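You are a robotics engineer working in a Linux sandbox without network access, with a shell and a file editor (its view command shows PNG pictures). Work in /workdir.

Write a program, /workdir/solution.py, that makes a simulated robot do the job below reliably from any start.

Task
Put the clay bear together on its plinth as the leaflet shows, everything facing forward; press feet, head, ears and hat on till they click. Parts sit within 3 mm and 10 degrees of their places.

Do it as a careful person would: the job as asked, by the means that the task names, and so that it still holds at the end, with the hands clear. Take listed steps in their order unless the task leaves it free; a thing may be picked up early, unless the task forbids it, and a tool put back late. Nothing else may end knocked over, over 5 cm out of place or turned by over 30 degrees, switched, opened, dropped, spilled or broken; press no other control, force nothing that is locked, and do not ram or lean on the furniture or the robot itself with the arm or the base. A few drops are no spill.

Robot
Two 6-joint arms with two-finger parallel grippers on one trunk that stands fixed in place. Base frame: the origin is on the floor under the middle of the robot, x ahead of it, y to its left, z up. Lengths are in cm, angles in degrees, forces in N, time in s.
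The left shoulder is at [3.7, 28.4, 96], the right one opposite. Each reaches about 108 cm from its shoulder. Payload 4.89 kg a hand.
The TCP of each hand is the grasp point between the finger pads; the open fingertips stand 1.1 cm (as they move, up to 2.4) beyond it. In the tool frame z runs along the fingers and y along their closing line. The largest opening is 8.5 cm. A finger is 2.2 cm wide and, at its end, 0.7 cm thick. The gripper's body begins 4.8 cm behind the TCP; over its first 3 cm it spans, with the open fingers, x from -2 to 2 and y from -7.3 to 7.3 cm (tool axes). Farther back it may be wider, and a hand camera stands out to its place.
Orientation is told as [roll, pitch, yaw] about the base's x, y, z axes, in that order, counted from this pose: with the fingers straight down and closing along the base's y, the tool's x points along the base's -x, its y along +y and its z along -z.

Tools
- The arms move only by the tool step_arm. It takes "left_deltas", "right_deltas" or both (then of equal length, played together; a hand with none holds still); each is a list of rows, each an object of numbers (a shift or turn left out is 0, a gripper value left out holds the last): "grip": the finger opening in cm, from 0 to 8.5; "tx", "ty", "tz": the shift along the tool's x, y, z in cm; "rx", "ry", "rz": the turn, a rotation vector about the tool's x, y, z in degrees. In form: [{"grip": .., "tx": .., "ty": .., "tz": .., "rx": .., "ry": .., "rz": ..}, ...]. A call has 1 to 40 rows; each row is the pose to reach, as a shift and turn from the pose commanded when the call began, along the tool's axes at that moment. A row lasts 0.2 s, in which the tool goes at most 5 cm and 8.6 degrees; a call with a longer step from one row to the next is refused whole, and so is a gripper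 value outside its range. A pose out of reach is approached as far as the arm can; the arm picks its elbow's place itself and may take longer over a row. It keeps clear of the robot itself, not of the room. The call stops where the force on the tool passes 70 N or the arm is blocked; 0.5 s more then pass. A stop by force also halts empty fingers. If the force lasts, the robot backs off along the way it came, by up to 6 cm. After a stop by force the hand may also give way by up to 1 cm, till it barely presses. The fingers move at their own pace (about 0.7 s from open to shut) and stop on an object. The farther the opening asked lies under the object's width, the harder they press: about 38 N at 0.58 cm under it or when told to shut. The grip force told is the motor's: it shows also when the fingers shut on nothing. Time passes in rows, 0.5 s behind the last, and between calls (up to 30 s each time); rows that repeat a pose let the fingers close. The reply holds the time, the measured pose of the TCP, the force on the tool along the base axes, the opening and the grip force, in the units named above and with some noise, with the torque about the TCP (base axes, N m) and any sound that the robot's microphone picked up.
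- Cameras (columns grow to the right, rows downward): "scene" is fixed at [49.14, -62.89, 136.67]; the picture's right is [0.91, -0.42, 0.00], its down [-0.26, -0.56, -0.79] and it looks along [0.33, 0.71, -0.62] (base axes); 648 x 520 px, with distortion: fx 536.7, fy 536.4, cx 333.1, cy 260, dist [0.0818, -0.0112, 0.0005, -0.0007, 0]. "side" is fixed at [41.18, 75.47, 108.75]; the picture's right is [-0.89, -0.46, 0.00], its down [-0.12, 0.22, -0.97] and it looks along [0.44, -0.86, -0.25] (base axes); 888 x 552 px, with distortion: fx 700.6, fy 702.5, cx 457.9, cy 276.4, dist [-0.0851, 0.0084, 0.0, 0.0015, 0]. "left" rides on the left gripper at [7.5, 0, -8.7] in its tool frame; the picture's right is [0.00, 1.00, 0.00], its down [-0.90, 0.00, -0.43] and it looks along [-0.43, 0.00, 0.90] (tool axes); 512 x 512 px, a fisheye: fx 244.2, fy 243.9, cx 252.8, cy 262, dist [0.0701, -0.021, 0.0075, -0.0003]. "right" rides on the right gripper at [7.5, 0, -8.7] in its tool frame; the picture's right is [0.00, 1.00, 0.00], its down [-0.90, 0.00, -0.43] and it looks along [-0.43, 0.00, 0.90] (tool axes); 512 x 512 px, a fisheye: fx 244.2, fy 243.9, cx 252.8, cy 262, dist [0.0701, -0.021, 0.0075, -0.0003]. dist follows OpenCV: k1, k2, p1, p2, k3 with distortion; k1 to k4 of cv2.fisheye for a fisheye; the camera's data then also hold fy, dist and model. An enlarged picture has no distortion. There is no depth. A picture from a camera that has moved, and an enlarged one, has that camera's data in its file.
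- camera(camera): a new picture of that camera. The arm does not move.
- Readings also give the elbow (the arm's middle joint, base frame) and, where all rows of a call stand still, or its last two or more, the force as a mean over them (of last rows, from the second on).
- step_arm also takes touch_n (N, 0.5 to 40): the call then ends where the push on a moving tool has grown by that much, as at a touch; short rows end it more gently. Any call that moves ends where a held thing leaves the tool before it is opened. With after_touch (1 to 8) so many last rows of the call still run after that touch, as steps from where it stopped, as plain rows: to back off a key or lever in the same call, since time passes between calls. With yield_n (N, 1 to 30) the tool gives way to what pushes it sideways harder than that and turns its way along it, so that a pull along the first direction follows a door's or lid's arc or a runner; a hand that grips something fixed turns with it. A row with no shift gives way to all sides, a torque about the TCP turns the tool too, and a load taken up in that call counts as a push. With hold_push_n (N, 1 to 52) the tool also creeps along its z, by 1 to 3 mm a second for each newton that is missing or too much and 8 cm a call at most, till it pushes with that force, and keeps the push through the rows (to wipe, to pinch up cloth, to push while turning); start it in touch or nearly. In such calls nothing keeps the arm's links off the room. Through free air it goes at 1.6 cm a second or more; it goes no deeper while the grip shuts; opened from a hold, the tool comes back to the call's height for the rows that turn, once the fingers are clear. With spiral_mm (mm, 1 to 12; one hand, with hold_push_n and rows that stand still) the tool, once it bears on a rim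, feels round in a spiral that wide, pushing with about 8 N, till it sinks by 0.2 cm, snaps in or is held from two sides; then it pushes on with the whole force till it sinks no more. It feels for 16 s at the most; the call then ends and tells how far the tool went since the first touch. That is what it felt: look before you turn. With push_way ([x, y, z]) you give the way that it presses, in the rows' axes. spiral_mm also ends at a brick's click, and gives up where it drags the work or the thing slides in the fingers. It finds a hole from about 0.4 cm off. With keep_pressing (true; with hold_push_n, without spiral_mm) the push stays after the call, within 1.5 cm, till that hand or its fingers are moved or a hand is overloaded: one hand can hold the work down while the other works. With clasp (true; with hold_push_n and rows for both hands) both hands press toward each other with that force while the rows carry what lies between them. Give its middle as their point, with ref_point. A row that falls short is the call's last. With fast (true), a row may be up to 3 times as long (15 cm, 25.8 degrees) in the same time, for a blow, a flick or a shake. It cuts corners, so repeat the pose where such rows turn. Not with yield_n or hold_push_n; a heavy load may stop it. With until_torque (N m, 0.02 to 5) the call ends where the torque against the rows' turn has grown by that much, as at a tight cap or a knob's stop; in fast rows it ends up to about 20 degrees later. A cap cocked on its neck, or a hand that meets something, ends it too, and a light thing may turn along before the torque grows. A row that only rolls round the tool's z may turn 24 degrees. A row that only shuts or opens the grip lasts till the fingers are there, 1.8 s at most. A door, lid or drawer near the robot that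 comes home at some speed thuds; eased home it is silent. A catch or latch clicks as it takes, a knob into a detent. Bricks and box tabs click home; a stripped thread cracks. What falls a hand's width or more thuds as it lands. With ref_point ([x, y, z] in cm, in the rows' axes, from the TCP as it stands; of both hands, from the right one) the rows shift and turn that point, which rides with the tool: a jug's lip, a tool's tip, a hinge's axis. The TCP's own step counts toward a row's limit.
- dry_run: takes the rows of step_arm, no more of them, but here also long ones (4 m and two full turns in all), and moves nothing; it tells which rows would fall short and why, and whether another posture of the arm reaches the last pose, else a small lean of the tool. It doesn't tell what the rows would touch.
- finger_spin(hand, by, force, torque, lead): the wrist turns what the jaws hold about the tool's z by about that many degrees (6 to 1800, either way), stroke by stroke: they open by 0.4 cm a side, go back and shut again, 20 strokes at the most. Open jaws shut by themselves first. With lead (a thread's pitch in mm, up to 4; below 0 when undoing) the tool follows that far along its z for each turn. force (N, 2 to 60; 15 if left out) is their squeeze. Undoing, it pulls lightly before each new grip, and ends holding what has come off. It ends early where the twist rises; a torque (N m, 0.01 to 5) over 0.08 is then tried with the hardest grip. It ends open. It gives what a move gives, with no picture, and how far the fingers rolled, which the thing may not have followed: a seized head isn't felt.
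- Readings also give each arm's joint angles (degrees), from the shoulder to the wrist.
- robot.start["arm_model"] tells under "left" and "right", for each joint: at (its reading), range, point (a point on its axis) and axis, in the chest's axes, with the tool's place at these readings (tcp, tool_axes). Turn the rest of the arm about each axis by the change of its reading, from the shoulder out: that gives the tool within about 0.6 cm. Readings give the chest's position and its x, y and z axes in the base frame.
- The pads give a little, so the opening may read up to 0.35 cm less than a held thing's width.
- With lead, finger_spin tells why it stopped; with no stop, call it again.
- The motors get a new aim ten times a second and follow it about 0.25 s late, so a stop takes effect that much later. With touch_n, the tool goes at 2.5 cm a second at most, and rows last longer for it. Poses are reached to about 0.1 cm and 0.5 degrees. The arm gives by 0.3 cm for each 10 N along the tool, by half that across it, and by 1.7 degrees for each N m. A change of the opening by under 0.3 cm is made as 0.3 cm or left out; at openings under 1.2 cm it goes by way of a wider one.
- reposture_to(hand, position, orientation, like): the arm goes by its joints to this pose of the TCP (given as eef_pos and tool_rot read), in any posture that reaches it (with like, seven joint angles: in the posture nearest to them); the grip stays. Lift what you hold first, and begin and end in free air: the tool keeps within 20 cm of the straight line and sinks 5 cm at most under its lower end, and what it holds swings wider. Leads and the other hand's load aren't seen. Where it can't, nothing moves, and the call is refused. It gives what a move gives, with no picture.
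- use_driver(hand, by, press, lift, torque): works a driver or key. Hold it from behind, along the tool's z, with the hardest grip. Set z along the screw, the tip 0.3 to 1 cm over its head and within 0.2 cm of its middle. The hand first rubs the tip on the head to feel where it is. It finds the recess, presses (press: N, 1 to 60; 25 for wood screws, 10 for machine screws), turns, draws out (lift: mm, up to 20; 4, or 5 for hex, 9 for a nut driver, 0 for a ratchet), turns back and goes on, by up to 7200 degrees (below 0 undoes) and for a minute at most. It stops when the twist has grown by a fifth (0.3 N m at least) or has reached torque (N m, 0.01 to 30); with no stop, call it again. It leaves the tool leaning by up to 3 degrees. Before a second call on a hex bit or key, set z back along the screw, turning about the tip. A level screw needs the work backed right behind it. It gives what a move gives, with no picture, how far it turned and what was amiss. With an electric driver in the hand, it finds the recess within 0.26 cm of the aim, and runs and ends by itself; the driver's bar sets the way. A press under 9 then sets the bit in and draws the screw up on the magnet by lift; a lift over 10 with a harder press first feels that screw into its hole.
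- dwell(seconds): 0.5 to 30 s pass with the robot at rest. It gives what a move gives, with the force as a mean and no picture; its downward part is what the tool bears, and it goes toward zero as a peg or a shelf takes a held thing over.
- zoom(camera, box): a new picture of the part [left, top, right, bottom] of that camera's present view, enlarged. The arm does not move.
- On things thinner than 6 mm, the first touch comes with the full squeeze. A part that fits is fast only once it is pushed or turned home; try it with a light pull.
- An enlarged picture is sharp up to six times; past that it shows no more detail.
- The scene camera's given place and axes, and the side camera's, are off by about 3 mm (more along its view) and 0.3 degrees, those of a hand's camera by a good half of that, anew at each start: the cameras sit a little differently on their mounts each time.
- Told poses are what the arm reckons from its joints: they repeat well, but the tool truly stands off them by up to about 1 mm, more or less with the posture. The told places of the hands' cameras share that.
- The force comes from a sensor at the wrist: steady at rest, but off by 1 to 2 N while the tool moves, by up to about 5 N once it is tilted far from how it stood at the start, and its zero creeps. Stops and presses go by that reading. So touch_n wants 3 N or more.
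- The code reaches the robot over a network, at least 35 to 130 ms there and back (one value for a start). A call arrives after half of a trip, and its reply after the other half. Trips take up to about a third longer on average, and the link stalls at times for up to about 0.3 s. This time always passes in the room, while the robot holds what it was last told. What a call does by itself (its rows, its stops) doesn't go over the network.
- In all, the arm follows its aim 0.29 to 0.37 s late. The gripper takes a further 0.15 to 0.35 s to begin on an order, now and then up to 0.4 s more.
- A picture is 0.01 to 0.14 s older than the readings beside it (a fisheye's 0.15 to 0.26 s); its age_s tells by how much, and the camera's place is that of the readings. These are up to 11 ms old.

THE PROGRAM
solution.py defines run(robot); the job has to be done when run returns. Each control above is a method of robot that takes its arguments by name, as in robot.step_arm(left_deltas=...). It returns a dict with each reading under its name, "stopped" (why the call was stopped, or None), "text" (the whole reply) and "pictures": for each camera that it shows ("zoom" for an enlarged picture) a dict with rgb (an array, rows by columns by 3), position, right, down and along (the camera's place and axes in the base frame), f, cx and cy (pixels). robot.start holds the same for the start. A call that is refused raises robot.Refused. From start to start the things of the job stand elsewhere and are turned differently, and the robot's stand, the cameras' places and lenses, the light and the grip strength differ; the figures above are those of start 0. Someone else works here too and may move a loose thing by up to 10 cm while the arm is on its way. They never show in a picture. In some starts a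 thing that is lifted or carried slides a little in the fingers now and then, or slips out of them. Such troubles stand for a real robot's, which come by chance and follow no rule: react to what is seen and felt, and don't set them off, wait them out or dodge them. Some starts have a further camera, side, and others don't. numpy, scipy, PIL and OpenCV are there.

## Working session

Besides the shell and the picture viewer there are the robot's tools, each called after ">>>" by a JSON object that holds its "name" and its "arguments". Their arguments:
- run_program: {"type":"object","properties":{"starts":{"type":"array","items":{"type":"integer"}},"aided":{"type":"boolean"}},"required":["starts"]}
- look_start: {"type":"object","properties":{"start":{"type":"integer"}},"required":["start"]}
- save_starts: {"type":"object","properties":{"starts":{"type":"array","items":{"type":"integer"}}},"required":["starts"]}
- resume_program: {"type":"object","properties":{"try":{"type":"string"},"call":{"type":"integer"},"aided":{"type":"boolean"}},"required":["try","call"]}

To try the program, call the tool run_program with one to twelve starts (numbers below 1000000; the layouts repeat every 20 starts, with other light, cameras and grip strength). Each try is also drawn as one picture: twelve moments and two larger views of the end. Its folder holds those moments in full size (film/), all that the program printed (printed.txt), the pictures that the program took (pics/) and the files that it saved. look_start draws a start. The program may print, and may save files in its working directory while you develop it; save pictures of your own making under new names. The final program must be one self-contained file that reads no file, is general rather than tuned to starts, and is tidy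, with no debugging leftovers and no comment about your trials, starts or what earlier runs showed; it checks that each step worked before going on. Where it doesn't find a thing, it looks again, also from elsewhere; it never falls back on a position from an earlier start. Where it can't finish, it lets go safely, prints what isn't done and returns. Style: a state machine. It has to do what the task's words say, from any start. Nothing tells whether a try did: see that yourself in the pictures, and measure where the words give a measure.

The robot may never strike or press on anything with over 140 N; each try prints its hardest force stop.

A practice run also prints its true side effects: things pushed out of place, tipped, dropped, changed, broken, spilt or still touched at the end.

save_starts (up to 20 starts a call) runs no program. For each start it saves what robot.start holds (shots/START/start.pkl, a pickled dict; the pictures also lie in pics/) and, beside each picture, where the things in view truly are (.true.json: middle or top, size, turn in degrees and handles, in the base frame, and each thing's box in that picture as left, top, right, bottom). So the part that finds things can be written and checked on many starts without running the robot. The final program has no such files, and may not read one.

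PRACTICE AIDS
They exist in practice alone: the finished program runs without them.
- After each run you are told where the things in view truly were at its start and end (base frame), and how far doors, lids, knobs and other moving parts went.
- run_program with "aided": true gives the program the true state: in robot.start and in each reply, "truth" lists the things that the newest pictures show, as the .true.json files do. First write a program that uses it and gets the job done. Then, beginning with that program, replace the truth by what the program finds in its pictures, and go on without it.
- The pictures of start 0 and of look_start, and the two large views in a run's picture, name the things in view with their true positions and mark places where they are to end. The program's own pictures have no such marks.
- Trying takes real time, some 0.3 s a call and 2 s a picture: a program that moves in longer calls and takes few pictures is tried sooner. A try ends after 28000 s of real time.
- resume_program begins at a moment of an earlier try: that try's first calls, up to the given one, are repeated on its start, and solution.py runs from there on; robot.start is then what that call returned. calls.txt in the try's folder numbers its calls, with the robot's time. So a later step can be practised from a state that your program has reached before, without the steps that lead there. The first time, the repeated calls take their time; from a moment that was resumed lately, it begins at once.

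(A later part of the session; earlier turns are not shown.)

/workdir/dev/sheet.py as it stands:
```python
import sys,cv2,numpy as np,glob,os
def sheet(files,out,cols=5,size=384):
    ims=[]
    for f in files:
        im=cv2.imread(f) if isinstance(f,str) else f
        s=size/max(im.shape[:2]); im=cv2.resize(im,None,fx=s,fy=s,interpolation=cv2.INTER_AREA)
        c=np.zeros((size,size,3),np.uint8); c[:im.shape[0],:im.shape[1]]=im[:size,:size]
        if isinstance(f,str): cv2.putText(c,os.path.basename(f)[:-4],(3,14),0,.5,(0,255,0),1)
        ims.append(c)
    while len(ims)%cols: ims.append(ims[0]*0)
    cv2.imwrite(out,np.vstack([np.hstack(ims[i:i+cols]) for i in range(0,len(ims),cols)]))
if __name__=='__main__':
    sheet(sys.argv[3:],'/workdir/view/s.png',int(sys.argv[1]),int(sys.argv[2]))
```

```bash
cd /workdir && cat src/h_planner.py
```

```text
# ------------------------------------------------------------------- planning

STANDOFF, LIFT, HOVER, TABLE_MARGIN = 6.0, 3.0, 1.6, 0.15
SLACK_ON_TABLE, SLACK_ON_FIGURE = 1.0, 0.5
ASIDES = np.arange(-0.9, 0.91, 0.1)


def outfit(width, held=None):
    """The hand's boxes, grown the more the farther they are from the fingertips, and one for the held part."""
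    low, high = hand_boxes(width)
    grow = 0.05 * np.maximum(0, fingertip(width) - high[:, 2:] - 1)
    low, high = low - grow, high + grow
    if held:
        low, high = np.vstack([low, held.corners.min(0)]), np.vstack([high, held.corners.max(0)])
    return low, high


def lowest(T, boxes):
    """The height of the lowest corner of the boxes."""
    return T[2, 3] + np.minimum(boxes[0] * T[2, :3], boxes[1] * T[2, :3]).sum(1).min()


@dataclass
class Space:
    """The table's level, and balls that stand for the things on it."""
    level: float
    points: np.ndarray
    radii: np.ndarray

    def around(self, point, reach):
        near = np.linalg.norm(self.points - point, axis=1) - self.radii < reach
        return Space(self.level, self.points[near], self.radii[near])

    def gap(self, arm, q, boxes, most=4.0):
        """The least room between the arm in this posture and anything else."""
        T, (centres, radii) = arm.forward(q), arm.bones(q)
        low, high = boxes
        local = (self.points - T[:3, 3]) @ T[:3, :3]
        near = np.maximum(low.min(0) - local, local - high.max(0)).max(1) < most + self.radii
        outside = np.maximum(low - local[near, None], local[near, None] - high).clip(0)
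        tall = self.points[:, 2] + self.radii + most > (centres[:, 2] - radii).min()
        return min(lowest(T, boxes) - self.level, (centres[:, 2] - radii).min() - self.level - 1,
                   (np.linalg.norm(outside, axis=2) - self.radii[near, None]).min(initial=most),
                   (cdist(self.points[tall], centres) - self.radii[tall, None] - radii - 1).min(initial=most))

    def headway(self, T, boxes, most=3.0):
        """How far the hand, coming along its fingers, may go past this pose, for each of the shifts aside."""
        low, high = boxes
        local, radii = (self.points - T[:3, 3]) @ T[:3, :3], self.radii[:, None]
        across = np.maximum(low[:, 1] - local[:, 1:2], local[:, 1:2] - high[:, 1]).clip(0)
        i, k = np.nonzero((across < radii) & (local[:, 2:] - radii < high[:, 2] + most)
                          & (local[:, 2:] + radii > low[:, 2] - STANDOFF)
                          & (local[:, :1] + radii > low[:, 0] - 1) & (local[:, :1] - radii < high[:, 0] + 1))
        x = local[i, :1] - ASIDES
        inside = radii[i] ** 2 - across[i, k, None] ** 2 - np.maximum(low[k, :1] - x, x - high[k, :1]).clip(0) ** 2
        room = np.where(inside > 0, local[i, 2:] - high[k, 2:] - np.sqrt(inside.clip(0)), most).min(0, initial=most)
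        above = lowest(T, boxes) + ASIDES * T[2, 0] - self.level - TABLE_MARGIN
        return np.minimum(room, above / max(-T[2, 2], 1e-3))


class Grip:
    """One way of turning the hand to a part, with the fingertips level with the middle of what they should cover."""

    def __init__(self, kind, rank, closing, width, heights, swing):
        along = turn(closing, swing) @ -Z
        contacts = np.outer(heights, Z)
        self.kind, self.rank, self.width = kind, rank, width
        self.pose = pose(np.array([np.cross(closing, along), closing, along]).T,
                         contacts.mean(0) - fingertip(width) * along)
        self.contacts = (contacts - contacts.mean(0)) @ self.pose[:3, :3]

    def deepest(self):
        """How far the fingertips should go past that middle at most, for each of the shifts aside."""
        skin = SHAPES[self.kind].skin
        own = Space(-1e3, skin, np.full(len(skin), 0.1)).headway(self.pose, outfit(self.width + 0.35))
        return np.minimum(own, self.contacts[:, 2].max() + 0.8)

    def cover(self, depths):
        """How well the pads lie on the part, from 0 to 1, for each of the shifts aside."""
        inside = np.minimum(PAD_HALF - abs(self.contacts[:, :1] - ASIDES), depths - self.contacts[:, 2:])
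        return np.clip(inside / 0.5, 0, 1).mean(0)


GRIP_CHOICES = {kind: [Grip(kind, rank, sign * axis, width, heights, swing)
                       for rank, (axis, width, heights) in enumerate(ways)
                       for sign in (1, -1) for swing in np.arange(0, 360, 7.5)]
                for kind, ways in GRIPS.items()}


def strain(arm, T):
    """How awkward a pose is for an arm: stretched, near the wrist's dead point, or near the end of its roll."""
    q = arm.solve(T)
    if q is None:
        return np.inf
    return max(0, 45 - q[2]) / 30 + max(0, abs(q[4] - 90) - 45) / 20 + max(0, abs(q[5]) - 155) / 20


class Station:
    """A pose at which a part is taken or left, and the way along which it comes to rest there."""

    def __init__(self, at, space, way=-Z, travel=LIFT, on_figure=False):
        self.at, self.way, self.travel, self.on_figure = at, way, travel, on_figure
        self.space, self.close = space, space.around(at[:3, 3], 26)
        self.slack = SLACK_ON_FIGURE if on_figure else SLACK_ON_TABLE
        self.depths = {}

    def lean(self, grip):
        return angle(self.at[:3, :3] @ grip.pose[:3, 2], -Z)

    def faces(self, grip):
        level = abs(self.at[2, :3] @ grip.pose[:3, 1]) < 0.3
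        return level and self.lean(grip) < (100 if self.on_figure else 64)

    def cost(self, hand, grip):
        lean = self.lean(grip) / (110 if self.on_figure else 45)
        return lean ** 2 + strain(hand.arm, self.at @ grip.pose)

    def headway(self, grip):
        if grip not in self.depths:
            boxes = np.concatenate([outfit(grip.width), outfit(grip.width + self.slack)], 1)
            self.depths[grip] = self.close.headway(self.at @ grip.pose, boxes)
        return self.depths[grip]

    def allows(self, hand, grasp, width, give=0.03):
        """Whether the arm gets there with the part, and away again without it."""
        T = self.at @ grasp
        moves = [(shifted(T, -share * self.travel * self.way), width) for share in (0, 0.25, 0.5, 1)]
        moves += [(T, width + self.slack), (backed(T, STANDOFF), width + self.slack)]
        postures = [(hand.arm.solve(tool), opening) for tool, opening in moves]
        return all(q is not None for q, _ in postures) and \
            all(self.space.gap(hand.arm, q, outfit(opening), 1) > -give for q, opening in postures)


@dataclass
class Plan:
    """Which hand takes which part, how, and where to: onto a slot, or else to another place on the table."""
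    cost: float
    hand: Hand
    grasp: np.ndarray  # the pose of the tool in the part's frame
    width: float
    goal: np.ndarray  # the pose of the part when it is let go
    part: Thing = None
    slot: Slot = None
    symmetry: np.ndarray = None


def cheapest(plans):
    return min(filter(None, plans), key=lambda plan: plan.cost, default=None)


class Planner:
    """Finds grips, viewpoints and free ways."""

    def __init__(self, room, hands):
        self.room, self.hands = room, hands
        self.random = np.random.default_rng(0)
        self.caprice = 0.0  # noise on the costs, so that a grip that keeps failing is not chosen for ever
        self.own_depths = {}

    def other(self, hand):
        return without(self.hands, hand)[0]

    # Grips

    def slot_station(self, slot, space, symmetry=np.eye(4)):
        return Station(self.room.seat(slot) @ symmetry, space, self.room.way(slot), slot.travel + HOVER, True)

    def transfer(self, kind, source, target, bound=np.inf):
        """The best plan to take a part from one station to another."""
        options = []
        for grip in GRIP_CHOICES[kind]:
            if not (source.faces(grip) and target.faces(grip)):
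                continue
            costs = [0.4 * grip.rank + source.cost(hand, grip) + target.cost(hand, grip)
                     + self.caprice * self.random.random() for hand in self.hands]
            if min(costs) >= bound:
                continue
            if grip not in self.own_depths:
                self.own_depths[grip] = grip.deepest()
            depths = np.min([self.own_depths[grip], source.headway(grip), target.headway(grip)], 0)
            covers = grip.cover(depths)
            flaws = 3 * (1 - covers) + 0.3 * abs(ASIDES)
            best = flaws.argmin()
            if covers[best] > 0.25:
                grasp = grip.pose @ pose(None, (ASIDES[best], 0, depths[best]))
                options += [Plan(cost + flaws[best] + self.crossing(hand, source, target), hand, grasp, grip.width,
                                 target.at) for hand, cost in zip(self.hands, costs)]
        for plan in sorted(options, key=lambda plan: plan.cost):
            if plan.cost < bound and all(station.allows(plan.hand, plan.grasp, plan.width)
                                         and self.spares_other(plan.hand, station.at @ plan.grasp)
                                         for station in (source, target)):
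                return plan
        return None

    def crossing(self, hand, *stations):
        """The cost of reaching across to the other arm's side, and of changing arms."""
        across = sum(max(0, -hand.outward * station.at[1, 3]) for station in stations)
        return across / 60 + 0.1 * (distance(hand.pose, hand.rest) < 2)

    def spares_other(self, hand, T):
        parked = Space(0, *self.other(hand).balls(self.other(hand).rest))
        return parked.gap(hand.arm, hand.arm.solve(T), outfit(WIDEST)) > 1

    def mounting(self, part, targets, space, bound=np.inf):
        """The best plan to put a part straight onto one of the targets, or home if it is on its peg already."""
        best, lying = None, Station(part.pose, space)
        for slot, symmetry, target in targets:
            engaged = self.room.on_peg(slot, part)
            if engaged and twist(part.pose, target.at) > 50:
                continue
            source = Station(part.pose, space, travel=0, on_figure=True) if engaged else lying
            plan = self.transfer(part.kind, source, target, bound + 10 * engaged)
            if plan:
                plan.part, plan.slot, plan.symmetry, plan.cost = part, slot, symmetry, plan.cost - 10 * engaged
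                best, bound = plan, plan.cost
        return best

    def rest_poses(self, part, spot):
        """The steady poses of a part on a spot, each with the pose to let it go in: a small one rights itself."""
        for down, yaw in itertools.product(STEADY[part.kind], range(0, 360, 30)):
            lying = resting(part.kind, down, yaw, *spot, self.room.level)
            yield lying, lying.pose
            for tilt in (-24, 24) if part.kind in ("hat", "ear") and down @ Z < -0.99 else ():
                tilted = lying.at(lying.pose @ pose(turn(X, tilt)))
                yield lying, shifted(tilted.pose, (self.room.level - tilted.corners[:, 2].min()) * Z)

    def restaging(self, part, targets, space):
        """The best plan to lay a part down so that it can be mounted from there, or at least lies handier."""
        best, source = None, Station(part.pose, space)
        for spot in self.room.free_spots(part):
            for lying, release in self.rest_poses(part, spot):
                move = self.transfer(part.kind, source, Station(release, space), best.cost if best else np.inf)
                if move:
                    onward = self.mounting(lying, targets, space, best.cost - move.cost if best else np.inf)
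                    move.part = part
                    move.cost += onward.cost if onward else 20 + angle(lying.pose[:3, 2], Z) / 15 + self.random.random()
                    best = cheapest([best, move])
            if best and (best.cost < 7 or not targets):
                break
        return best

    def next_move(self):
        """Mount a part that is due; else lay it down better; else take a neighbour out of its way."""
        room, slots = self.room, self.room.due()
        parts = [part for part in room.loose if part.kind == slots[0].kind]
        spaces = {part: room.space(but=part, fine=True) for part in room.loose}
        targets = {part: [(slot, S, self.slot_station(slot, spaces[part], S))
                          for slot in slots for S in SYMMETRIES[part.kind]] for part in parts}
        plan = cheapest(self.mounting(part, targets[part], spaces[part]) for part in parts)
        if not plan or plan.cost > 4.5:
            plan = cheapest([plan] + [self.restaging(part, targets[part], spaces[part]) for part in parts])
        neighbours = sorted(((length(other.centre - part.centre), other) for part in parts
                             for other in without(room.loose, part)), key=lambda pair: pair[0])
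        for apart, other in neighbours:
            if not plan and apart < 14:
                plan = self.restaging(other, [], spaces[other])
        return plan

    def can_mount(self, hand, slot):
        """Whether the part can be mounted the way it is held now."""
        station = self.slot_station(slot, self.room.space(fine=True))
        return station.allows(hand, inverse(hand.held.pose), hand.width, give=0.079)

    def setting_down(self, hand, wish=None):
        """A pose on the table for the held part: the one wished for, or the nearest that the hand can give it."""
        load, space = hand.load(), self.room.space(fine=True)
        poses = [release for spot in self.room.free_spots(load) for _, release in self.rest_poses(load, spot)]
        poses.sort(key=lambda T: twist(T, load.pose) + distance(T, load.pose) + angle(T[:3, 2], Z))
        for height, T in itertools.product((0.4, 2), ([] if wish is None else [wish]) + poses):
            if hand.placing(T)[2, 2] < -0.35 and \
                    Station(shifted(T, height * Z), space).allows(hand, inverse(hand.held.pose), hand.width):
                return T
        return None

    def pressing(self, part, space):
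        """A hand and a pose in which its shut fingertips lie on the top of a part."""
        top = apply(part.pose, part.shape.points[:, 2].max() * Z)
        options = []
        for hand, lean, yaw in itertools.product(self.hands, (0, 10, 20), range(-150, 151, 30)):
            R = turn(Z, yaw) @ turn(Y, -lean) @ FINGERS_DOWN
            T = pose(R, top - fingertip(0) * R[:, 2])
            options.append((strain(hand.arm, shifted(T, LIFT * Z)) + lean / 10 + abs(yaw) / 200, hand, T))
        for cost, hand, T in sorted(options, key=lambda option: option[0]):
            if cost < np.inf and Station(shifted(T, -0.15 * Z), space, on_figure=True).allows(hand, np.eye(4), 0):
                return hand, T
        return None, None

    # Viewpoints

    def is_free(self, hand, T, space, width, room=0.6):
        q = hand.arm.solve(T)
        return q is not None and space.gap(hand.arm, q, outfit(width, hand.held)) > room and self.spares_other(hand, T)

    def viewpoints(self, hands, point, bearings, lean, reach, but=()):
        """Hands and poses from which a point is in free view, looking along these bearings."""
        space = self.room.space()
        others = [thing for thing in self.room.things() if length(thing.centre - point) > 1 and thing.kind not in but]
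        for yaw, farther, hand in itertools.product(bearings, (0, 5, 10), hands):
            R = turn(Z, yaw) @ turn(Y, -lean) @ FINGERS_DOWN
            T = pose(R, point - (reach + farther) * R @ turn(Y, -15) @ Z - R @ LENS[:3, 3])
            if self.is_free(hand, T, space, WIDEST, 1.5) and hand.aimed(T).sees(point[None], others)[0]:
                yield hand, T

    def sighting(self, hand, slot):
        """A pose near the slot from which the camera sees the peg and its parent past the held part."""
        parent, way, space = self.room.part(slot.parent), self.room.way(slot), self.room.space()
        entry = shifted(hand.placing(self.room.seat(slot)), -slot.travel * way)
        points, tip = apply(parent.pose, parent.shape.sparse), apply(parent.pose, slot.tip)
        options = []
        for up, back, aside, inward in itertools.product((2, 4), (0, 3, 6), (0, 3, 6), (0, 4)):
            T = shifted(backed(entry, back), -up * way - aside * entry[:3, 0] - inward * X)
            if self.is_free(hand, T, space, hand.width, 0.8):
                view = hand.aimed(T)
                halo = tip + 0.7 * np.vstack([np.eye(3), -np.eye(3)])
                clear = view.sees((tip - 0.1 * way)[None], self.room.figure())[0]
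                options.append((clear + view.sees(halo).mean() + view.sees(points).mean()
                                - 0.04 * distance(T, entry), T))
        return max(options, key=lambda option: option[0], default=(0, None))[1]

    # Ways

    def passable(self, hand, corners, space, boxes):
        """Whether the arm keeps clear on its way through these postures.  It may be tight at the two ends."""
        arm = hand.arm
        counts = [int(sum(sweep(arm, a, b) * (1, 0.3)) / 0.7) + 1 for a, b in zip(corners, corners[1:])]
        path = np.vstack([np.linspace(a, b, n, endpoint=False) for a, b, n in zip(corners, corners[1:], counts)])
        first, last, i = space.gap(arm, corners[0], boxes), space.gap(arm, corners[-1], boxes), 1
        while i < len(path):
            need = min(1.0, first - 0.15 + 0.15 * max(0, i - 5), last - 0.15 + 0.15 * max(0, len(path) - i - 5))
            gap = space.gap(arm, path[i], boxes)
            if gap < need:
                return False
            i += max(1, int((gap - 1) / 0.7))
        return True

    def route(self, hand, goal, width):
        """The poses, one a row, of a free way to the goal that keeps low but above any loose part."""
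        arm, here, other = hand.arm, hand.pose, self.other(hand)
        space = self.room.space(arms=[other.balls(other.pose)])
        boxes = np.concatenate([outfit(hand.width, hand.held), outfit(width)], 1)
        if arm.solve(goal) is None:
            return None

        def raised(T, height):
            return shifted(T, max(0, space.level + height - lowest(T, boxes)) * Z)

        def detours():
            if distance(here, goal) < 14:
                yield []
            for height in (7, 10, 13, 16, 20, 26):
                yield [raised(here, height), raised(goal, height)]
                yield [raised(backed(here, 4), height), raised(backed(goal, 4), height)]
            for spread in np.linspace(3, 16, 150):
                ends = [raised(backed(T, self.random.uniform(0, 6)), self.random.uniform(5, 20)) for T in (here, goal)]
                yield [shifted(T, spread * self.random.normal((-0.5, 0, 0.3), (0.6, 0.8, 0.4))) for T in ends]

        for vias in detours():
            corners = [arm.solve(T, strict=False) for T in (here, *vias, goal)]
            if any(q is None for q in corners):
                continue
            corners[1:-1] = [np.clip(q, *arm.limits.T) for q in corners[1:-1]]
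            if self.passable(hand, corners, space, boxes):
                return [T for a, b in zip(corners, corners[1:]) for T in rows_between(arm, a, b)]
        return None


def sweep(arm, a, b):
    """A bound on how far the tool goes (cm) and turns (degrees) between two postures."""
    poses = [arm.forward(q) for q in np.linspace(a, b, 7)]
    return 6 * np.max([(distance(A, B), twist(A, B)) for A, B in zip(poses, poses[1:])], 0)


def rows_between(arm, a, b):
    """The poses from one posture to another, slowing down into the last."""
    n = int(max(*sweep(arm, a, b) / (3.0, 6.5), abs(a - b).max() / 7) + 0.98)
    return [arm.forward(a + (b - a) * share) for share in np.r_[np.arange(1, n) / n, 1 - 0.3 / n, 1, 1]] if n else []
```

```bash
cd /workdir && cat src/i_job.py
```

```text
# ---------------------------------------------------------- the state machine

State = Enum("State", "SURVEY EXAMINE CALIBRATE CHOOSE APPROACH GRASP ALIGN INSERT SEAT PRESS RELEASE INSPECT "
                      "TAMP SET_DOWN REVIEW RECOVER FINISH DONE")

# Where the hands look over the table from: ahead of the chest, out to the side, turned, leaning.
LOOKOUTS = ((62, 20, 0, 22), (52, 24, -15, 28), (72, 24, -25, 12), (60, 36, 0, 22), (46, 18, 0, 10))
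MOST_TROUBLES, MOST_STEPS = 16, 420
TOLERANCE_CM, TOLERANCE_DEGREES = 0.3, 10
ENTERED = 0.35


def search_pattern(spacing):
    """A honeycomb of points round the origin, the nearest first."""
    points = [(i + j / 2, j * 0.866) for i in range(-2, 3) for j in range(-2, 3) if abs(i + j) <= 2]
    return spacing * np.array(sorted(points, key=lambda point: (round(np.hypot(*point), 1), -abs(point[0]))))


@dataclass
class Doubt:
    """A patch of colour whose part is not yet made out for sure."""
    colour: str
    at: np.ndarray
    views: list
    guess: Thing = None
    looks: int = 0


class Job:
    """Each state is a method that does one step, checks it, and gives the next state."""

    def __init__(self, robot):
        readings = dict(robot.start)
        self.robot, self.room = robot, Room()
        self.hands = [Hand(robot, side, readings) for side in ("left", "right")]
        self.planner = Planner(self.room, self.hands)
        self.plan = None
        self.doubts = []
        self.clicked = set()  # the slots whose parts were heard to click
        self.setbacks = self.troubles = self.aims = self.reviews = 0

    def run(self):
        state = State.SURVEY
        for step in itertools.count():
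            if state is State.DONE:
                return
            try:
                state = getattr(self, state.name.lower())()
            except (Trouble, self.robot.Refused) as trouble:
                print(f"{state.name.lower()}: {trouble}")
                self.troubles, self.setbacks = self.troubles + 1, self.setbacks + 1
                state = State.DONE if state is State.FINISH else State.RECOVER
            if (self.troubles > MOST_TROUBLES or step > MOST_STEPS) and state is not State.DONE:
                state = State.FINISH

    # Moving and looking

    def travel(self, hand, goal, width=None, then=()):
        """Take a hand by a free way to a pose, and on through further poses."""
        way = self.planner.route(hand, goal, hand.width if width is None else width)
        if way is None:
            raise Trouble(f"no free way for the {hand.side} hand")
        stopped = hand.follow(way + list(then), grip=None if hand.held else width)
        self.check_hold(hand)
        if stopped:
            raise Trouble(stopped)

    def check_hold(self, hand):
        if hand.held and (not hand.pinches or abs(hand.width - self.plan.width) > 0.6):
            kind, hand.held = hand.held.kind, None
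            raise Trouble(f"the {kind} has slipped")

    def make_room_for(self, hand):
        other = self.planner.other(hand)
        if distance(other.pose, other.rest) > 2:
            self.travel(other, other.rest, WIDEST)

    def look_from(self, hands, point, bearings, lean, reach, but=()):
        """Bring one of the hands to where it sees a point.  Gives that hand, or None."""
        for hand, T in self.planner.viewpoints(hands, point, bearings, lean, reach, but):
            self.make_room_for(hand)
            self.travel(hand, T, WIDEST)
            return hand
        return None

    def fit_figure(self, at, views, degrees, cm, reaches=COARSE, others=()):
        """The plinth, with what is on it, fitted to the views from this place and turn on the table."""
        room = self.room
        start = pose(turn(Z, bearing(at[:3, 0])), (at[0, 3], at[1, 3], room.level or at[2, 3]))
        riders = [Thing(SLOTS[name].kind, start @ T) for name, T in room.mounted.items()]
        prior = leeway((0.1, 0.1, degrees), (cm, cm, 0.04 if room.level else cm))
        return fit(Thing("plinth", start), views, prior, others, reaches, riders)

    def find_figure(self, wides):
        """Find the plinth in the hands' present views, whether it has been moved or not."""
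        room, found = self.room, []
        levels = [room.level] if room.level else self.robot.start["chest position"][2] + np.arange(-40, -4, 2)
        for place in plinth_places(wides, levels):
            plinth, _ = fit(Thing("plinth", pose(None, place)), wides,
                            leeway(0.1, (2, 2, 0.05 if room.level else 2)), reaches=(1.5, 1, 0.5, 0.3))
            views = [hand.close_up(plinth.corners) for hand in self.hands
                     if hand.aimed().sees(apply(plinth.pose, plinth.shape.sparse)).mean() > 0.4]
            yaws = ([bearing(room.plinth.pose[:3, 0])] if room.plinth else []) + plinth_yaws(plinth, views)
            for rank, yaw in enumerate(yaws if views else []):
                fitted, agreement = self.fit_figure(pose(turn(Z, yaw), plinth.pose[:3, 3]), views, 5, 0.5)
                found.append((agreement - 0.02 * rank, fitted))
            if max((score for score, _ in found), default=0) > 0.35:
                room.plinth = max(found, key=lambda pair: pair[0])[1]
                room.level = room.level or room.plinth.pose[2, 3]
                room.ground.append(room.plinth.pose[:3, 3])
                return
        raise Trouble("the plinth is not in sight")

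    def track(self, views, name, degrees):
        """Bring the figure's pose, and that of one part of it, up to date.  Gives whether it is still there."""
        room = self.room
        plinth, agreement = self.fit_figure(room.plinth.pose, views, degrees, 0.3, others=room.loose)
        if agreement < 0.25 or distance(plinth.pose, room.plinth.pose) > 1:
            return False
        room.plinth = plinth
        if name != "plinth":
            part, agreement = fit(room.part(name), views, leeway((0.4, 0.4, 2), 0.05), room.figure(but=name), FINE)
            room.mounted[name] = inverse(plinth.pose) @ part.pose
        return agreement > 0.25

    def feel_hold(self, hand, view):
        """See how the part sits in the fingers, as it may have slid.  Gives how far that was."""
        expected, view.held = hand.load(), []
        axes, others = hand.pose[:3, :3], self.room.near(expected.centre)
        prior = leeway((1, 8, 1), (0.3, 0.05, 0.3), axes)
        seen, agreement = fit(expected, [view], prior, others)
        for x, z, swing in itertools.product((0, -0.6, 0.6), (0, -0.6, 0.6), (0, -25, 25)):
            if agreement < 0.35:
                guess = turned(shifted(expected.pose, axes @ (x, 0, z)), turn(axes[:, 1], swing), expected.centre)
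                seen, agreement = max((seen, agreement), fit(expected.at(guess), [view], prior, others),
                                      key=lambda pair: pair[1])
        if agreement < 0.25:
            raise Trouble(f"the {expected.kind} is not to be made out in the fingers")
        slid = length(seen.centre - expected.centre) + twist(seen.pose, expected.pose) / 20
        if slid > 0.22:
            hand.held = seen.at(inverse(hand.pose) @ seen.pose)
        view.held = [hand.load()]
        return slid

    def level_at(self, at):
        on_plinth = length((at - self.room.plinth.pose[:3, 3])[:2]) < PLINTH_RADIUS - 0.5
        return self.room.level + PLINTH_TOP * on_plinth

    def make_out(self, doubt):
        """Settle what a patch of colour is, as far as its views allow.  Gives whether that is sure."""
        room = self.room
        room.loose = without(room.loose, doubt.guess)
        doubt.guess = identify(doubt.views[-3:], doubt.colour, doubt.at, self.level_at(doubt.at), room.things())
        if doubt.guess:
            doubt.at = doubt.guess.centre
            room.loose.append(doubt.guess)
            room.ground.append(doubt.at)
        return bool(doubt.guess and doubt.guess.sure)

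    # Getting to know the table

    def survey(self):
        """Look over the table with both hands: find the figure, the leaflets and the loose parts."""
        room = self.room
        ahead, out, yaw, lean = LOOKOUTS[max(0, self.setbacks - 1) % len(LOOKOUTS)]
        for hand in sorted(self.hands, key=lambda hand: -distance(hand.pose, hand.rest)):
            R = turn(Z, yaw * hand.outward) @ turn(Y, -lean) @ FINGERS_DOWN
            self.travel(hand, pose(R, np.add(self.robot.start["chest position"], (ahead, out * hand.outward, 10))),
                        WIDEST)
        wides = [hand.wide() for hand in self.hands]
        self.find_figure(wides)
        room.leaflets = find_leaflets(wides, room.level) or room.leaflets
        room.loose = [thing for thing in room.loose
                      if thing.sure and lies_there(thing, wides, room.near(thing.centre, thing))]
        self.doubts, tried = [], []
        for wide in wides:
            while spot := next((spot for spot in spots(wide, room.level, room.things()) if room.lacks(spot[0])
                                and length(spot[1] - room.plinth.centre) < WORK_RADIUS
                                and all(length(spot[1] - at) > 2.5 for at in tried)), None):
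                colour, at = spot
                tried.append(at)
                doubt = Doubt(colour, at, [hand.close_up(at[None], 4.5) for hand in self.hands
                                           if hand.aimed().shows_well(at)])
                if not self.make_out(doubt):
                    self.doubts.append(doubt)
        return State.EXAMINE

    def examine(self):
        """Look from close by at a part that is not made out for sure, toward its front or back."""
        room = self.room
        self.doubts = [doubt for doubt in self.doubts if doubt.guess or room.lacks(doubt.colour)
                       and all(length((thing.centre - doubt.at)[:2]) > 2.5 for thing in room.loose)]
        room.unclear = [doubt.at for doubt in self.doubts if not doubt.guess and doubt.colour != "yellow"]
        if not self.doubts:
            return State.CALIBRATE
        doubt = max(self.doubts, key=lambda doubt: doubt.guess is not None)
        front = doubt.guess.pose[:3, 1] if doubt.guess else X
        seen_along = [(doubt.at - view.eye)[:2] for view in doubt.views]
        bearings = sorted(range(-110, 111, 20), key=lambda b: abs(b) / 300 - abs(heading(b) @ front)
                          + sum(angle(heading(b)[:2], along) < 25 for along in seen_along[2:]))
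        hands = sorted(self.hands, key=lambda hand: -hand.outward * doubt.at[1])
        hand = self.look_from(hands, doubt.at, bearings, 35 if doubt.looks != 1 else 10, 23)
        doubt.looks += 1
        if hand:
            doubt.views.append(hand.close_up(doubt.at[None], 4.5))
        if self.make_out(doubt) or doubt.looks > (2 if doubt.guess else 0):
            self.doubts = without(self.doubts, doubt)
        return State.EXAMINE

    def calibrate(self):
        """Learn how each camera sits on its hand from three views of the plinth."""
        room = self.room
        for hand in sorted(self.hands, key=lambda hand: -distance(hand.pose, hand.rest)):
            if hand.calibrated:
                continue
            views = []
            for yaw, lean, reach in ((0, 10, 20), (-70, 30, 24), (40, 35, 27)):
                bearings = [share * yaw * hand.outward for share in (1, 0.7, 0.4)]
                if self.look_from([hand], room.plinth.centre, bearings, lean, reach):
                    views.append(hand.close_up(room.plinth.corners))
            yaw = next(iter(plinth_yaws(room.plinth, views)), 0)
            plinth, mount = calibrate(room.plinth.at(room.plinth.pose @ pose(turn(Z, yaw))), views, hand.mount)
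            if len(views) < 2 or min(fit(plinth, [view.posed(view.told @ mount)], RESTING, room.loose, FINE)[1]
                                     for view in views) < 0.3:
                raise Trouble("the views of the plinth disagree")
            level = plinth.pose[2, 3]
            room.level = (level + room.level) / 2 if any(hand.calibrated for hand in self.hands) else level
            room.plinth, hand.mount, hand.calibrated = plinth, mount, True
            room.loose = [settled(thing, self.level_at(thing.centre)) for thing in room.loose]
        return State.CHOOSE

    # Taking a part

    def choose(self):
        """Plan the leaflet's next step."""
        due = self.room.due()
        if not due:
            return State.REVIEW
        if not any(part.kind == due[0].kind for part in self.room.loose):
            raise Trouble(f"no {due[0].kind} in sight")
        self.planner.caprice = 0.5 * max(0, self.setbacks - 1)
        self.plan = self.planner.next_move()
        if not self.plan:
            self.room.loose = [part for part in self.room.loose if part.kind != due[0].kind]
            raise Trouble(f"no way to take the {due[0].kind}")
        return State.APPROACH

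    def approach(self):
        """Stop short of the part and see exactly how it lies."""
        room, plan = self.room, self.plan
        hand, part = plan.hand, plan.part
        engaged = plan.slot and room.on_peg(plan.slot, part)
        self.make_room_for(hand)
        self.travel(hand, backed(part.pose @ plan.grasp, STANDOFF),
                    plan.width + (SLACK_ON_FIGURE if engaged else SLACK_ON_TABLE))
        view, others = hand.close_up(part.corners, 1.5), room.near(part.centre, part)
        seen, agreement = fit(part, [view], LYING if engaged else RESTING, others)
        if agreement < 0.4:
            seen, agreement = fit(part, [view], ASKEW, others, (1.0,) + COARSE)
        if agreement < 0.35 or paint_evidence(seen, view, others) < -0.2:
            room.loose = without(room.loose, part)
            raise Trouble(f"the {part.kind} is no longer as it lay")
        changed = length(seen.centre - part.centre) > 0.6 or twist(seen.pose, part.pose) > 10
        part.pose = seen.pose
        return State.CHOOSE if changed else State.GRASP

    def grasp(self):
        """Go down to the part, shut the fingers on it, and see how it sits between them."""
        room, plan = self.room, self.plan
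        hand, part = plan.hand, plan.part
        T = part.pose @ plan.grasp
        room.loose = without(room.loose, part)
        hand.follow(straight(hand.pose, backed(T, 2.5), 1) + straight(backed(T, 2.5), T, 0.3) + [T] * 2, touch_n=4)
        if distance(hand.pose, T) > 0.3:
            raise Trouble(f"something is in the fingers' way to the {part.kind}")
        hand.grip(0)
        if not hand.pinches or abs(hand.width - plan.width) > 0.4:
            raise Trouble(f"the fingers did not shut on the {part.kind}")
        seen, agreement = fit(part, [hand.close_up(part.corners)], RESTING, room.near(part.centre))
        held = (seen if agreement > 0.25 else part).pose @ inverse(plan.symmetry if plan.slot else np.eye(4))
        hand.held, hand.clicked, self.aims = part.at(inverse(hand.pose) @ held), False, 0
        if plan.slot and room.on_peg(plan.slot, part):
            return State.SEAT
        hand.line(shifted(hand.pose, LIFT * Z))
        self.check_hold(hand)
        return State.ALIGN if plan.slot else State.SET_DOWN

    # Putting it on

    def entry(self, gap):
        """The pose of the tool that holds the part this far before the tip of its peg."""
        slot = self.plan.slot
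        return shifted(self.plan.hand.placing(self.room.seat(slot)), -(slot.travel + gap) * self.room.way(slot))

    def depth(self):
        """How far the held part is on its peg."""
        return self.plan.slot.travel - self.room.misfit(self.plan.slot, self.plan.hand.load())[0]

    def look_at_joint(self):
        """A picture of the held part and the figure."""
        hand = self.plan.hand
        return hand.close_up(np.vstack([hand.load().corners, self.room.part(self.plan.slot.parent).corners]))

    def align(self):
        """Sight the peg past the held part, then bring the part to just before it and look again."""
        room, hand, slot = self.room, self.plan.hand, self.plan.slot
        self.aims += 1
        sighting = self.planner.sighting(hand, slot) if self.aims < 6 and self.planner.can_mount(hand, slot) else None
        if sighting is None:
            return State.SET_DOWN
        self.travel(hand, sighting)
        far = self.look_at_joint()
        slid = self.feel_hold(hand, far)
        if not self.track([far], slot.parent, 2):
            self.find_figure([each.wide() for each in self.hands])
            return State.ALIGN
        if slid > 0.5:
            return State.ALIGN
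        hover = self.entry(0.4)
        self.travel(hand, self.entry(HOVER), then=straight(self.entry(HOVER), hover, 0.4) + [hover] * 2)
        near = self.look_at_joint()
        if self.feel_hold(hand, near) > 0.5 or not self.track([far, near], slot.parent, 0.05):
            hand.line(self.entry(HOVER))
            return State.ALIGN
        return State.INSERT

    def insert(self):
        """Feel for the peg with light pecks round the place that was seen."""
        room, hand, slot = self.room, self.plan.hand, self.plan.slot
        sideways = slot.way @ Z > -0.5
        for a, b in search_pattern(0.2 if slot.travel > 1 and not sideways else 0.14)[:7 if self.aims < 2 else 19]:
            way, across = room.way(slot), unit(np.cross(room.way(slot), hand.load().centre - hand.aimed().eye))
            before = shifted(self.entry(0.3), a * np.cross(across, way) + b * across)
            goal = shifted(before, (0.9 if sideways else 1.4) * way)
            hand.line(before, 0.3)
            hand.follow(straight(before, goal, 0.13) + [goal], touch_n=4 if sideways else 7)
            self.check_hold(hand)
            if sideways and not self.track([self.look_at_joint()], slot.parent, 1):
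                break
            if self.depth() > ENTERED:
                return State.SEAT
        hand.line(shifted(hand.pose, -(HOVER + max(0, self.depth())) * room.way(slot)), 0.5)
        return State.ALIGN

    def seat(self):
        """Slide the part along its peg till it meets its seat."""
        hand, slot = self.plan.hand, self.plan.slot
        way, to_go = self.room.way(slot), slot.travel - self.depth()
        sideways = slot.way @ Z > -0.5
        if to_go > 0.2 or sideways:
            close = shifted(hand.pose, max(0, to_go - 0.7) * way)
            goal = shifted(hand.pose, (to_go + (0.12 if sideways else 0.6)) * way)
            hand.follow(straight(hand.pose, close, 0.4) + straight(close, goal, 0.13) + [goal] * 2,
                        touch_n=4 if sideways else 7)
        return State.PRESS if slot.clicks and slot.travel - self.depth() < 0.35 else State.RELEASE

    def push_to_click(self, hand, way):
        """Push harder and harder till there is a click."""
        for force in (18, 26, 34):
            if not hand.clicked:
                hand.line(shifted(hand.pose, (0.5 + 0.06 * force) * way), 0.12, touch_n=force)

    def press(self):
        self.push_to_click(self.plan.hand, self.room.way(self.plan.slot))
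        return State.RELEASE

    def let_go(self, hand, slack):
        """Open the fingers a little and draw them back.  Gives the part where it was let go."""
        part, hand.held = hand.load(), None
        hand.grip(hand.width + slack)
        hand.line(backed(hand.pose, STANDOFF), 0.5, touch_n=8)
        return part

    def release(self):
        room, hand, slot = self.room, self.plan.hand, self.plan.slot
        part = self.let_go(hand, SLACK_ON_FIGURE)
        (self.clicked.add if hand.clicked else self.clicked.discard)(slot.name)
        room.mounted[slot.name] = inverse(room.plinth.pose) @ (room.seat(slot) if hand.clicked else part.pose)
        return State.INSPECT

    def measure(self, slot, views):
        """A mounted part as the views show it, or None if it is not there."""
        room = self.room
        starts = [room.part(slot.name), Thing(slot.kind, room.seat(slot))]
        prior = leeway(4, (0.05, 0.05, 0.15) if slot.way @ Z else 0.15)
        part, agreement = max((fit(start, views, prior, room.figure(but=slot.name)) for start in starts),
                              key=lambda pair: pair[1])
        return part if agreement > 0.25 else None

    def judge(self, slot, part):
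        """Keep a part as mounted if it sits right; else it counts as loose again.  Gives whether it sits right."""
        room = self.room
        to_go, beside, turned_by = room.misfit(slot, part) if part else (np.inf,) * 3
        if np.hypot(to_go, beside) < 0.8 * TOLERANCE_CM and turned_by < 0.7 * TOLERANCE_DEGREES:
            room.mounted[slot.name] = inverse(room.plinth.pose) @ part.pose
            return True
        del room.mounted[slot.name]
        if not part or not room.on_peg(slot, part):
            raise Trouble(f"the {slot.name} is not on its peg")
        print(f"the {slot.name} is {10 * to_go:.1f} mm short and {turned_by:.0f} degrees off")
        part.sure, self.setbacks = True, self.setbacks + 1
        room.loose.append(part)
        return False

    def inspect(self):
        """See whether the part that was just let go sits where it should."""
        room, hand, slot = self.room, self.plan.hand, self.plan.slot
        view = hand.close_up(np.vstack([room.part(slot.name).corners, room.part(slot.parent).corners]))
        self.track([view], slot.parent, 0.3)
        if self.judge(slot, self.measure(slot, [view])):
            if slot.clicks and slot.name not in self.clicked:
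                return State.TAMP
            print(f"the {slot.name} is on")
            self.setbacks = 0
        return State.CHOOSE

    def tamp(self):
        """Press from above, with shut fingers, on a part that has not clicked in the grip."""
        slot = self.plan.slot
        part = self.room.part(slot.name)
        hand, T = self.planner.pressing(part, self.room.space(but=slot.name, fine=True))
        if hand:
            self.make_room_for(hand)
            self.travel(hand, shifted(T, LIFT * Z), 0)
            hand.clicked = False
            hand.line(shifted(T, -0.8 * Z), 0.2, touch_n=5)
            self.push_to_click(hand, -Z)
            hand.line(shifted(T, LIFT * Z))
        if not hand or not hand.clicked:
            del self.room.mounted[slot.name]
            part.sure = True
            self.room.loose.append(part)
            raise Trouble(f"the {slot.name} has not clicked")
        self.clicked.add(slot.name)
        print(f"the {slot.name} is on")
        return State.CHOOSE

    def set_down(self):
        """Lay the held part on the table."""
        room, plan = self.room, self.plan
        hand = plan.hand
        self.feel_hold(hand, hand.close_up(hand.load().corners))
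        goal = self.planner.setting_down(hand, None if plan.slot else plan.goal)
        if goal is None:
            raise Trouble(f"no place for the {hand.held.kind}")
        self.lower(hand, hand.placing(goal))
        part = settled(self.let_go(hand, SLACK_ON_TABLE), room.level)
        room.loose.append(part)
        self.setbacks += bool(plan.slot)
        return State.CHOOSE

    def lower(self, hand, T):
        """Bring the hand over a pose and down till it, or what it holds, meets the table."""
        self.travel(hand, shifted(T, LIFT * Z))
        above = shifted(T, 0.8 * Z)
        hand.follow(straight(hand.pose, above, 0.5) + straight(above, shifted(T, -0.1 * Z), 0.13)
                    + [shifted(T, -0.1 * Z)] * 2, touch_n=3)

    # The end, and mishaps

    def review(self):
        """Look at the whole figure from two sides and measure every part."""
        room, views = self.room, []
        for hand in sorted(self.hands, key=lambda hand: -distance(hand.pose, hand.rest)):
            bearings = [-yaw * hand.outward for yaw in (35, 20, 50, 0)]
            if self.look_from([hand], room.part("collar").centre, bearings, 45, 27, but=SHAPES):
                views.append(hand.close_up(np.vstack([thing.corners for thing in room.figure()])))
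        if not self.track(views, "plinth", 2):
            raise Trouble("the figure has been moved")
        self.reviews += 1
        parts = {slot: self.measure(slot, views) for slot in SLOTS.values()}
        right = [self.judge(slot, part) for slot, part in parts.items()]
        return State.FINISH if all(right) or self.reviews > 3 else State.CHOOSE

    def free(self, hand):
        """Leave a hand empty and drawn back, with what it held on the table if there is a way there."""
        if hand.held and hand.pinches:
            try:
                goal = self.planner.setting_down(hand)
                if goal is not None:
                    self.lower(hand, hand.placing(goal))
            except Trouble:
                hand.line(shifted(hand.pose, (self.room.level - hand.pose[2, 3]) * Z), 0.4, touch_n=4)
        hand.held = None
        if distance(hand.pose, hand.rest) > 2 and hand.width < WIDEST - 0.3:
            hand.grip(hand.width + SLACK_ON_TABLE)
            if hand.arm.solve(backed(hand.pose, 4)) is not None:
                hand.line(backed(hand.pose, 4), 0.5, touch_n=8)

    def recover(self):
        for hand in self.hands:
            self.free(hand)
        return State.SURVEY

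    def finish(self):
        """Say what is not done, if anything, and take the hands away."""
        missing = [name for name in SLOTS if name not in self.room.mounted]
        print("Not done: " + ", ".join(missing) if missing else "The bear is put together.")
        for hand in sorted(self.hands, key=lambda hand: -distance(hand.pose, hand.rest)):
            if missing:
                self.free(hand)
            self.travel(hand, hand.rest, WIDEST)
        return State.DONE


def run(robot):
    Job(robot).run()
```

```bash
cd /workdir && cat dev/log.py dev/pr.sh dev/build.sh dev/load.py; wc -l runs/008_start1/printed.txt; ls runs/008_start1
```

```text
# ===== development logging only
import pickle, time, traceback, sys
_LOG = dict(views=[], fits=[], n=0, t0=time.time())
def _show(T): return f"{np.round(T[:3,3],2).tolist()} r{np.round(np.degrees(rotation_vector(T)),1).tolist()}"
def _vid(view):
    for i, (rgb, _) in enumerate(_LOG['views']):
        if rgb is view.rgb: return i
    return -1
_view = Hand.view
def _hview(self, picture):
    v = _view(self, picture); d = {k: x for k, x in v.__dict__.items() if k not in ('cache', 'rgb', 'held')}
    d['held'] = [(t.kind, t.pose) for t in v.held]; d['side'] = self.side; d['state'] = _LOG.get('state'); d['png'] = cv2.imencode('.jpg', v.rgb[:, :, ::-1], [1, 97, cv2.IMWRITE_JPEG_SAMPLING_FACTOR, cv2.IMWRITE_JPEG_SAMPLING_FACTOR_444])[1]
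    _LOG['views'].append((v.rgb, d)); return v
Hand.view = _hview
_fit = fit
def fit(thing, views, prior, others=(), reaches=COARSE, riders=()):
    f, a = _fit(thing, views, prior, others, reaches, riders); who = sys._getframe(1).f_code.co_name
    if who not in ('rate', '<listcomp>'):
        who2 = sys._getframe(2).f_code.co_name; ids = [_vid(v) for v in views]; P = lambda L: [(t.kind, t.pose) for t in L]
        _LOG['fits'].append(dict(who=who, kind=thing.kind, start=thing.pose, end=f.pose, a=a, views=ids, cams=[v.camera for v in views], held=[P(v.held) for v in views], prior=prior, others=P(others), riders=P(riders), reaches=reaches))
        d = f.centre - thing.centre; r = np.degrees(rotation_vector(f.pose @ inverse(thing.pose)))
        if who == 'feel_hold': A = views[0].tool[:3, :3]; d, r = d @ A, r @ A
        print(f"    fit#{len(_LOG['fits'])-1} {who} {thing.kind} v{ids} a={a:.2f} d={np.round(d,2).tolist()} r={np.round(r,1).tolist()} at {np.round(f.pose[:3,3],2).tolist()} yaw {bearing(f.pose[:3,0]):.1f}")
    return f, a
_identify = identify
def identify(views, colour, at, level, known):
    t = _identify(views, colour, at, level, known)
    print(f"    identify {colour} {np.round(at,1).tolist()} v{[_vid(v) for v in views]} ->", t and (t.kind, bool(t.sure), np.round(t.centre, 1).tolist(), np.round(-t.pose[2, :3], 1).tolist(), round(bearing(t.pose[:3, 0])))); return t
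_send = Hand.send
def _hsend(self, rows, **o):
    out = _send(self, rows, **o); r = self.readings; _LOG['n'] += 1
    want = None
    print(f"    {self.side[0]} {len(rows)} rows {o or ''} t={r['t']} p={r[self.side+'_eef_pos']} F={r[self.side+'_wrist_force']} w={self.width} sq={r[self.side+'_finger_force']}", (out or '')[:75], _LOG.pop('extra', '')); return out
Hand.send = _hsend
class _Spy:
    def __init__(s, r): s._r = r
    def __getattr__(s, k): return getattr(s._r, k)
    def step_arm(s, **k):
        r = s._r.step_arm(**k)
        e = {a: str(b)[:110] for a, b in r.items() if a not in ('text', 'pictures', 'truth', 'stopped', 't', 'stops so far') and not a.startswith(('left_', 'right_', 'chest', 'stopped in', 'left joints', 'right joints'))}
        if e: _LOG['extra'] = e
        return r
_depth = Job.depth
def _jdepth(self):
    d = _depth(self); m = self.room.misfit(self.plan.slot, self.plan.hand.load())
    if sys._getframe(1).f_code.co_name in ('insert', 'seat'): print(f"      depth {d:.2f} to_go {m[0]:.2f} beside {m[1]:.2f} turned {m[2]:.1f}")
    return d
Job.depth = _jdepth
_judge = Job.judge
def _jjudge(self, slot, part):
    print('      judge', slot.name, part and np.round(self.room.misfit(slot, part), 2).tolist()); return _judge(self, slot, part)
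Job.judge = _jjudge
def _wrap(name):
    f = getattr(Job, name)
    def g(self):
        _LOG['state'] = name; print(f"[{name}] real {time.time()-_LOG['t0']:.0f}s"); out = f(self); p = self.plan
        if name == 'choose' and out is State.APPROACH:
            G = p.part.pose @ p.grasp
            print(f"  PLAN {p.slot.name if p.slot else 'restage '+p.part.kind} {p.hand.side} from {np.round(p.part.centre,1).tolist()} cost {p.cost:.1f} w {p.width} lean {angle(G[:3,2],-Z):.0f}/{angle((p.goal@p.grasp)[:3,2],-Z):.0f} tip {np.round(apply(p.grasp,fingertip(p.width)*Z),2).tolist()}")
        if name == 'calibrate': print('  level', round(self.room.level, 3), [_show(h.mount) for h in self.hands])
        return out
    setattr(Job, name, g)
for _s in State:
    if _s is not State.DONE: _wrap(_s.name.lower())
def run(robot):
    job = Job(_Spy(robot))
    try: job.run()
    except Exception: traceback.print_exc(file=sys.stdout)
    pickle.dump(([d for _, d in _LOG['views']], _LOG['fits']), open('log.pkl', 'wb'))
    print('END troubles', job.troubles, 'mounted', len(job.room.mounted), 'real', round(time.time() - _LOG['t0']))
#!/bin/bash
# pr.sh RUN FROM TO
sed -e 's/{"\(left\|right\) joints allow[^}]*}//' -e 's/stopped in row \([0-9]*\) (\(left\|right\) hand): the force on the tool changed by as muc.*/TOUCH row \1/' -e 's/^    //' -e 's/, /,/g' /workdir/runs/$1*/printed.txt | sed -n "$2,$3p" | cut -c1-175
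#!/bin/bash
# build.sh [final]
cd /workdir
cat src/[a-z]_*.py > solution.py
[ "$1" = final ] || cat dev/log.py >> solution.py
[ -n "$1" ] && [ "$1" != final ] && cat "$1" >> solution.py
python3 -c "import ast;ast.parse(open('solution.py').read())" && wc -l solution.py
import glob,sys
sys.path.insert(0,'/workdir/dev')
for f in sorted(glob.glob('/workdir/src/[a-z]_*.py')): exec(compile(open(f).read(),f,'exec'),globals())
import pickle,time
from sheet import sheet
np.set_printoptions(precision=3,suppress=True,linewidth=160)
def draw(view,things,others=(),k=2):
    im=cv2.resize(view.rgb[:,:,::-1],None,fx=k,fy=k)
    for t in things:
        p=outline(view,t,[o for o in list(things)+list(others) if o is not t])[0]
        for u in view.project(p): cv2.circle(im,tuple(int(round(c*k+(k-1)/2)) for c in u),k,(0,255,0),-1)
    return im
825 runs/008_start1/printed.txt
calls.txt
film
film.png
log.pkl
pics
printed.txt
solution.py
```

```bash
cd /workdir && grep -n "PLAN\|^[a-z]*: \|is on\|END" runs/008_start1/printed.txt | cut -c1-170
```

```text
17:survey: the plinth is not in sight
31:survey: the plinth is not in sight
50:survey: the plinth is not in sight
109:  PLAN left foot right from [53.0, -19.2, 74.4] cost 0.6 w 2.6 lean 0/0 tip [0.0, 0.0, 0.15]
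148:the left foot is on
150:  PLAN right foot right from [47.1, 7.3, 74.4] cost 0.4 w 2.6 lean 0/0 tip [0.0, 0.0, 0.15]
155:approach: the foot is no longer as it lay
186:survey: the plinth is not in sight
207:survey: the plinth is not in sight
228:  PLAN right foot right from [53.8, 8.0, 74.1] cost 3.0 w 3.2 lean 4/0 tip [-0.7, 0.0, 0.61]
262:the right foot is on
264:  PLAN body left from [57.3, 15.8, 76.2] cost 0.2 w 4.8 lean 0/0 tip [0.0, 0.0, 2.3]
314:the body is on
316:  PLAN right arm left from [66.7, 25.8, 75.3] cost 0.1 w 2.25 lean 0/0 tip [-0.3, 0.0, 1.0]
373:  PLAN right arm left from [75.0, 12.5, 75.3] cost 0.1 w 2.25 lean 0/1 tip [-0.3, 0.0, 1.0]
451:  PLAN right arm left from [75.0, 12.5, 75.3] cost 0.1 w 2.25 lean 0/0 tip [0.3, 0.0, 1.0]
494:  PLAN right arm left from [75.1, 12.5, 75.3] cost 0.2 w 2.25 lean 0/1 tip [0.3, 0.0, 1.0]
552:  PLAN right arm left from [79.7, 3.6, 75.3] cost 0.2 w 2.25 lean 8/7 tip [0.25, 0.0, 1.1]
593:  PLAN right arm left from [57.2, 6.5, 75.3] cost 0.3 w 2.25 lean 7/8 tip [0.57, 0.0, 1.07]
598:  PLAN right arm left from [75.0, 12.5, 75.3] cost 0.2 w 2.25 lean 0/1 tip [0.3, 0.0, 1.0]
638:align: the arm is not to be made out in the fingers
663:survey: the plinth is not in sight
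684:survey: the plinth is not in sight
697:survey: the plinth is not in sight
710:survey: the plinth is not in sight
731:survey: the plinth is not in sight
752:survey: the plinth is not in sight
773:survey: the plinth is not in sight
786:survey: the plinth is not in sight
799:survey: the plinth is not in sight
820:survey: the plinth is not in sight
825:END troubles 17 mounted 3 real 732
```

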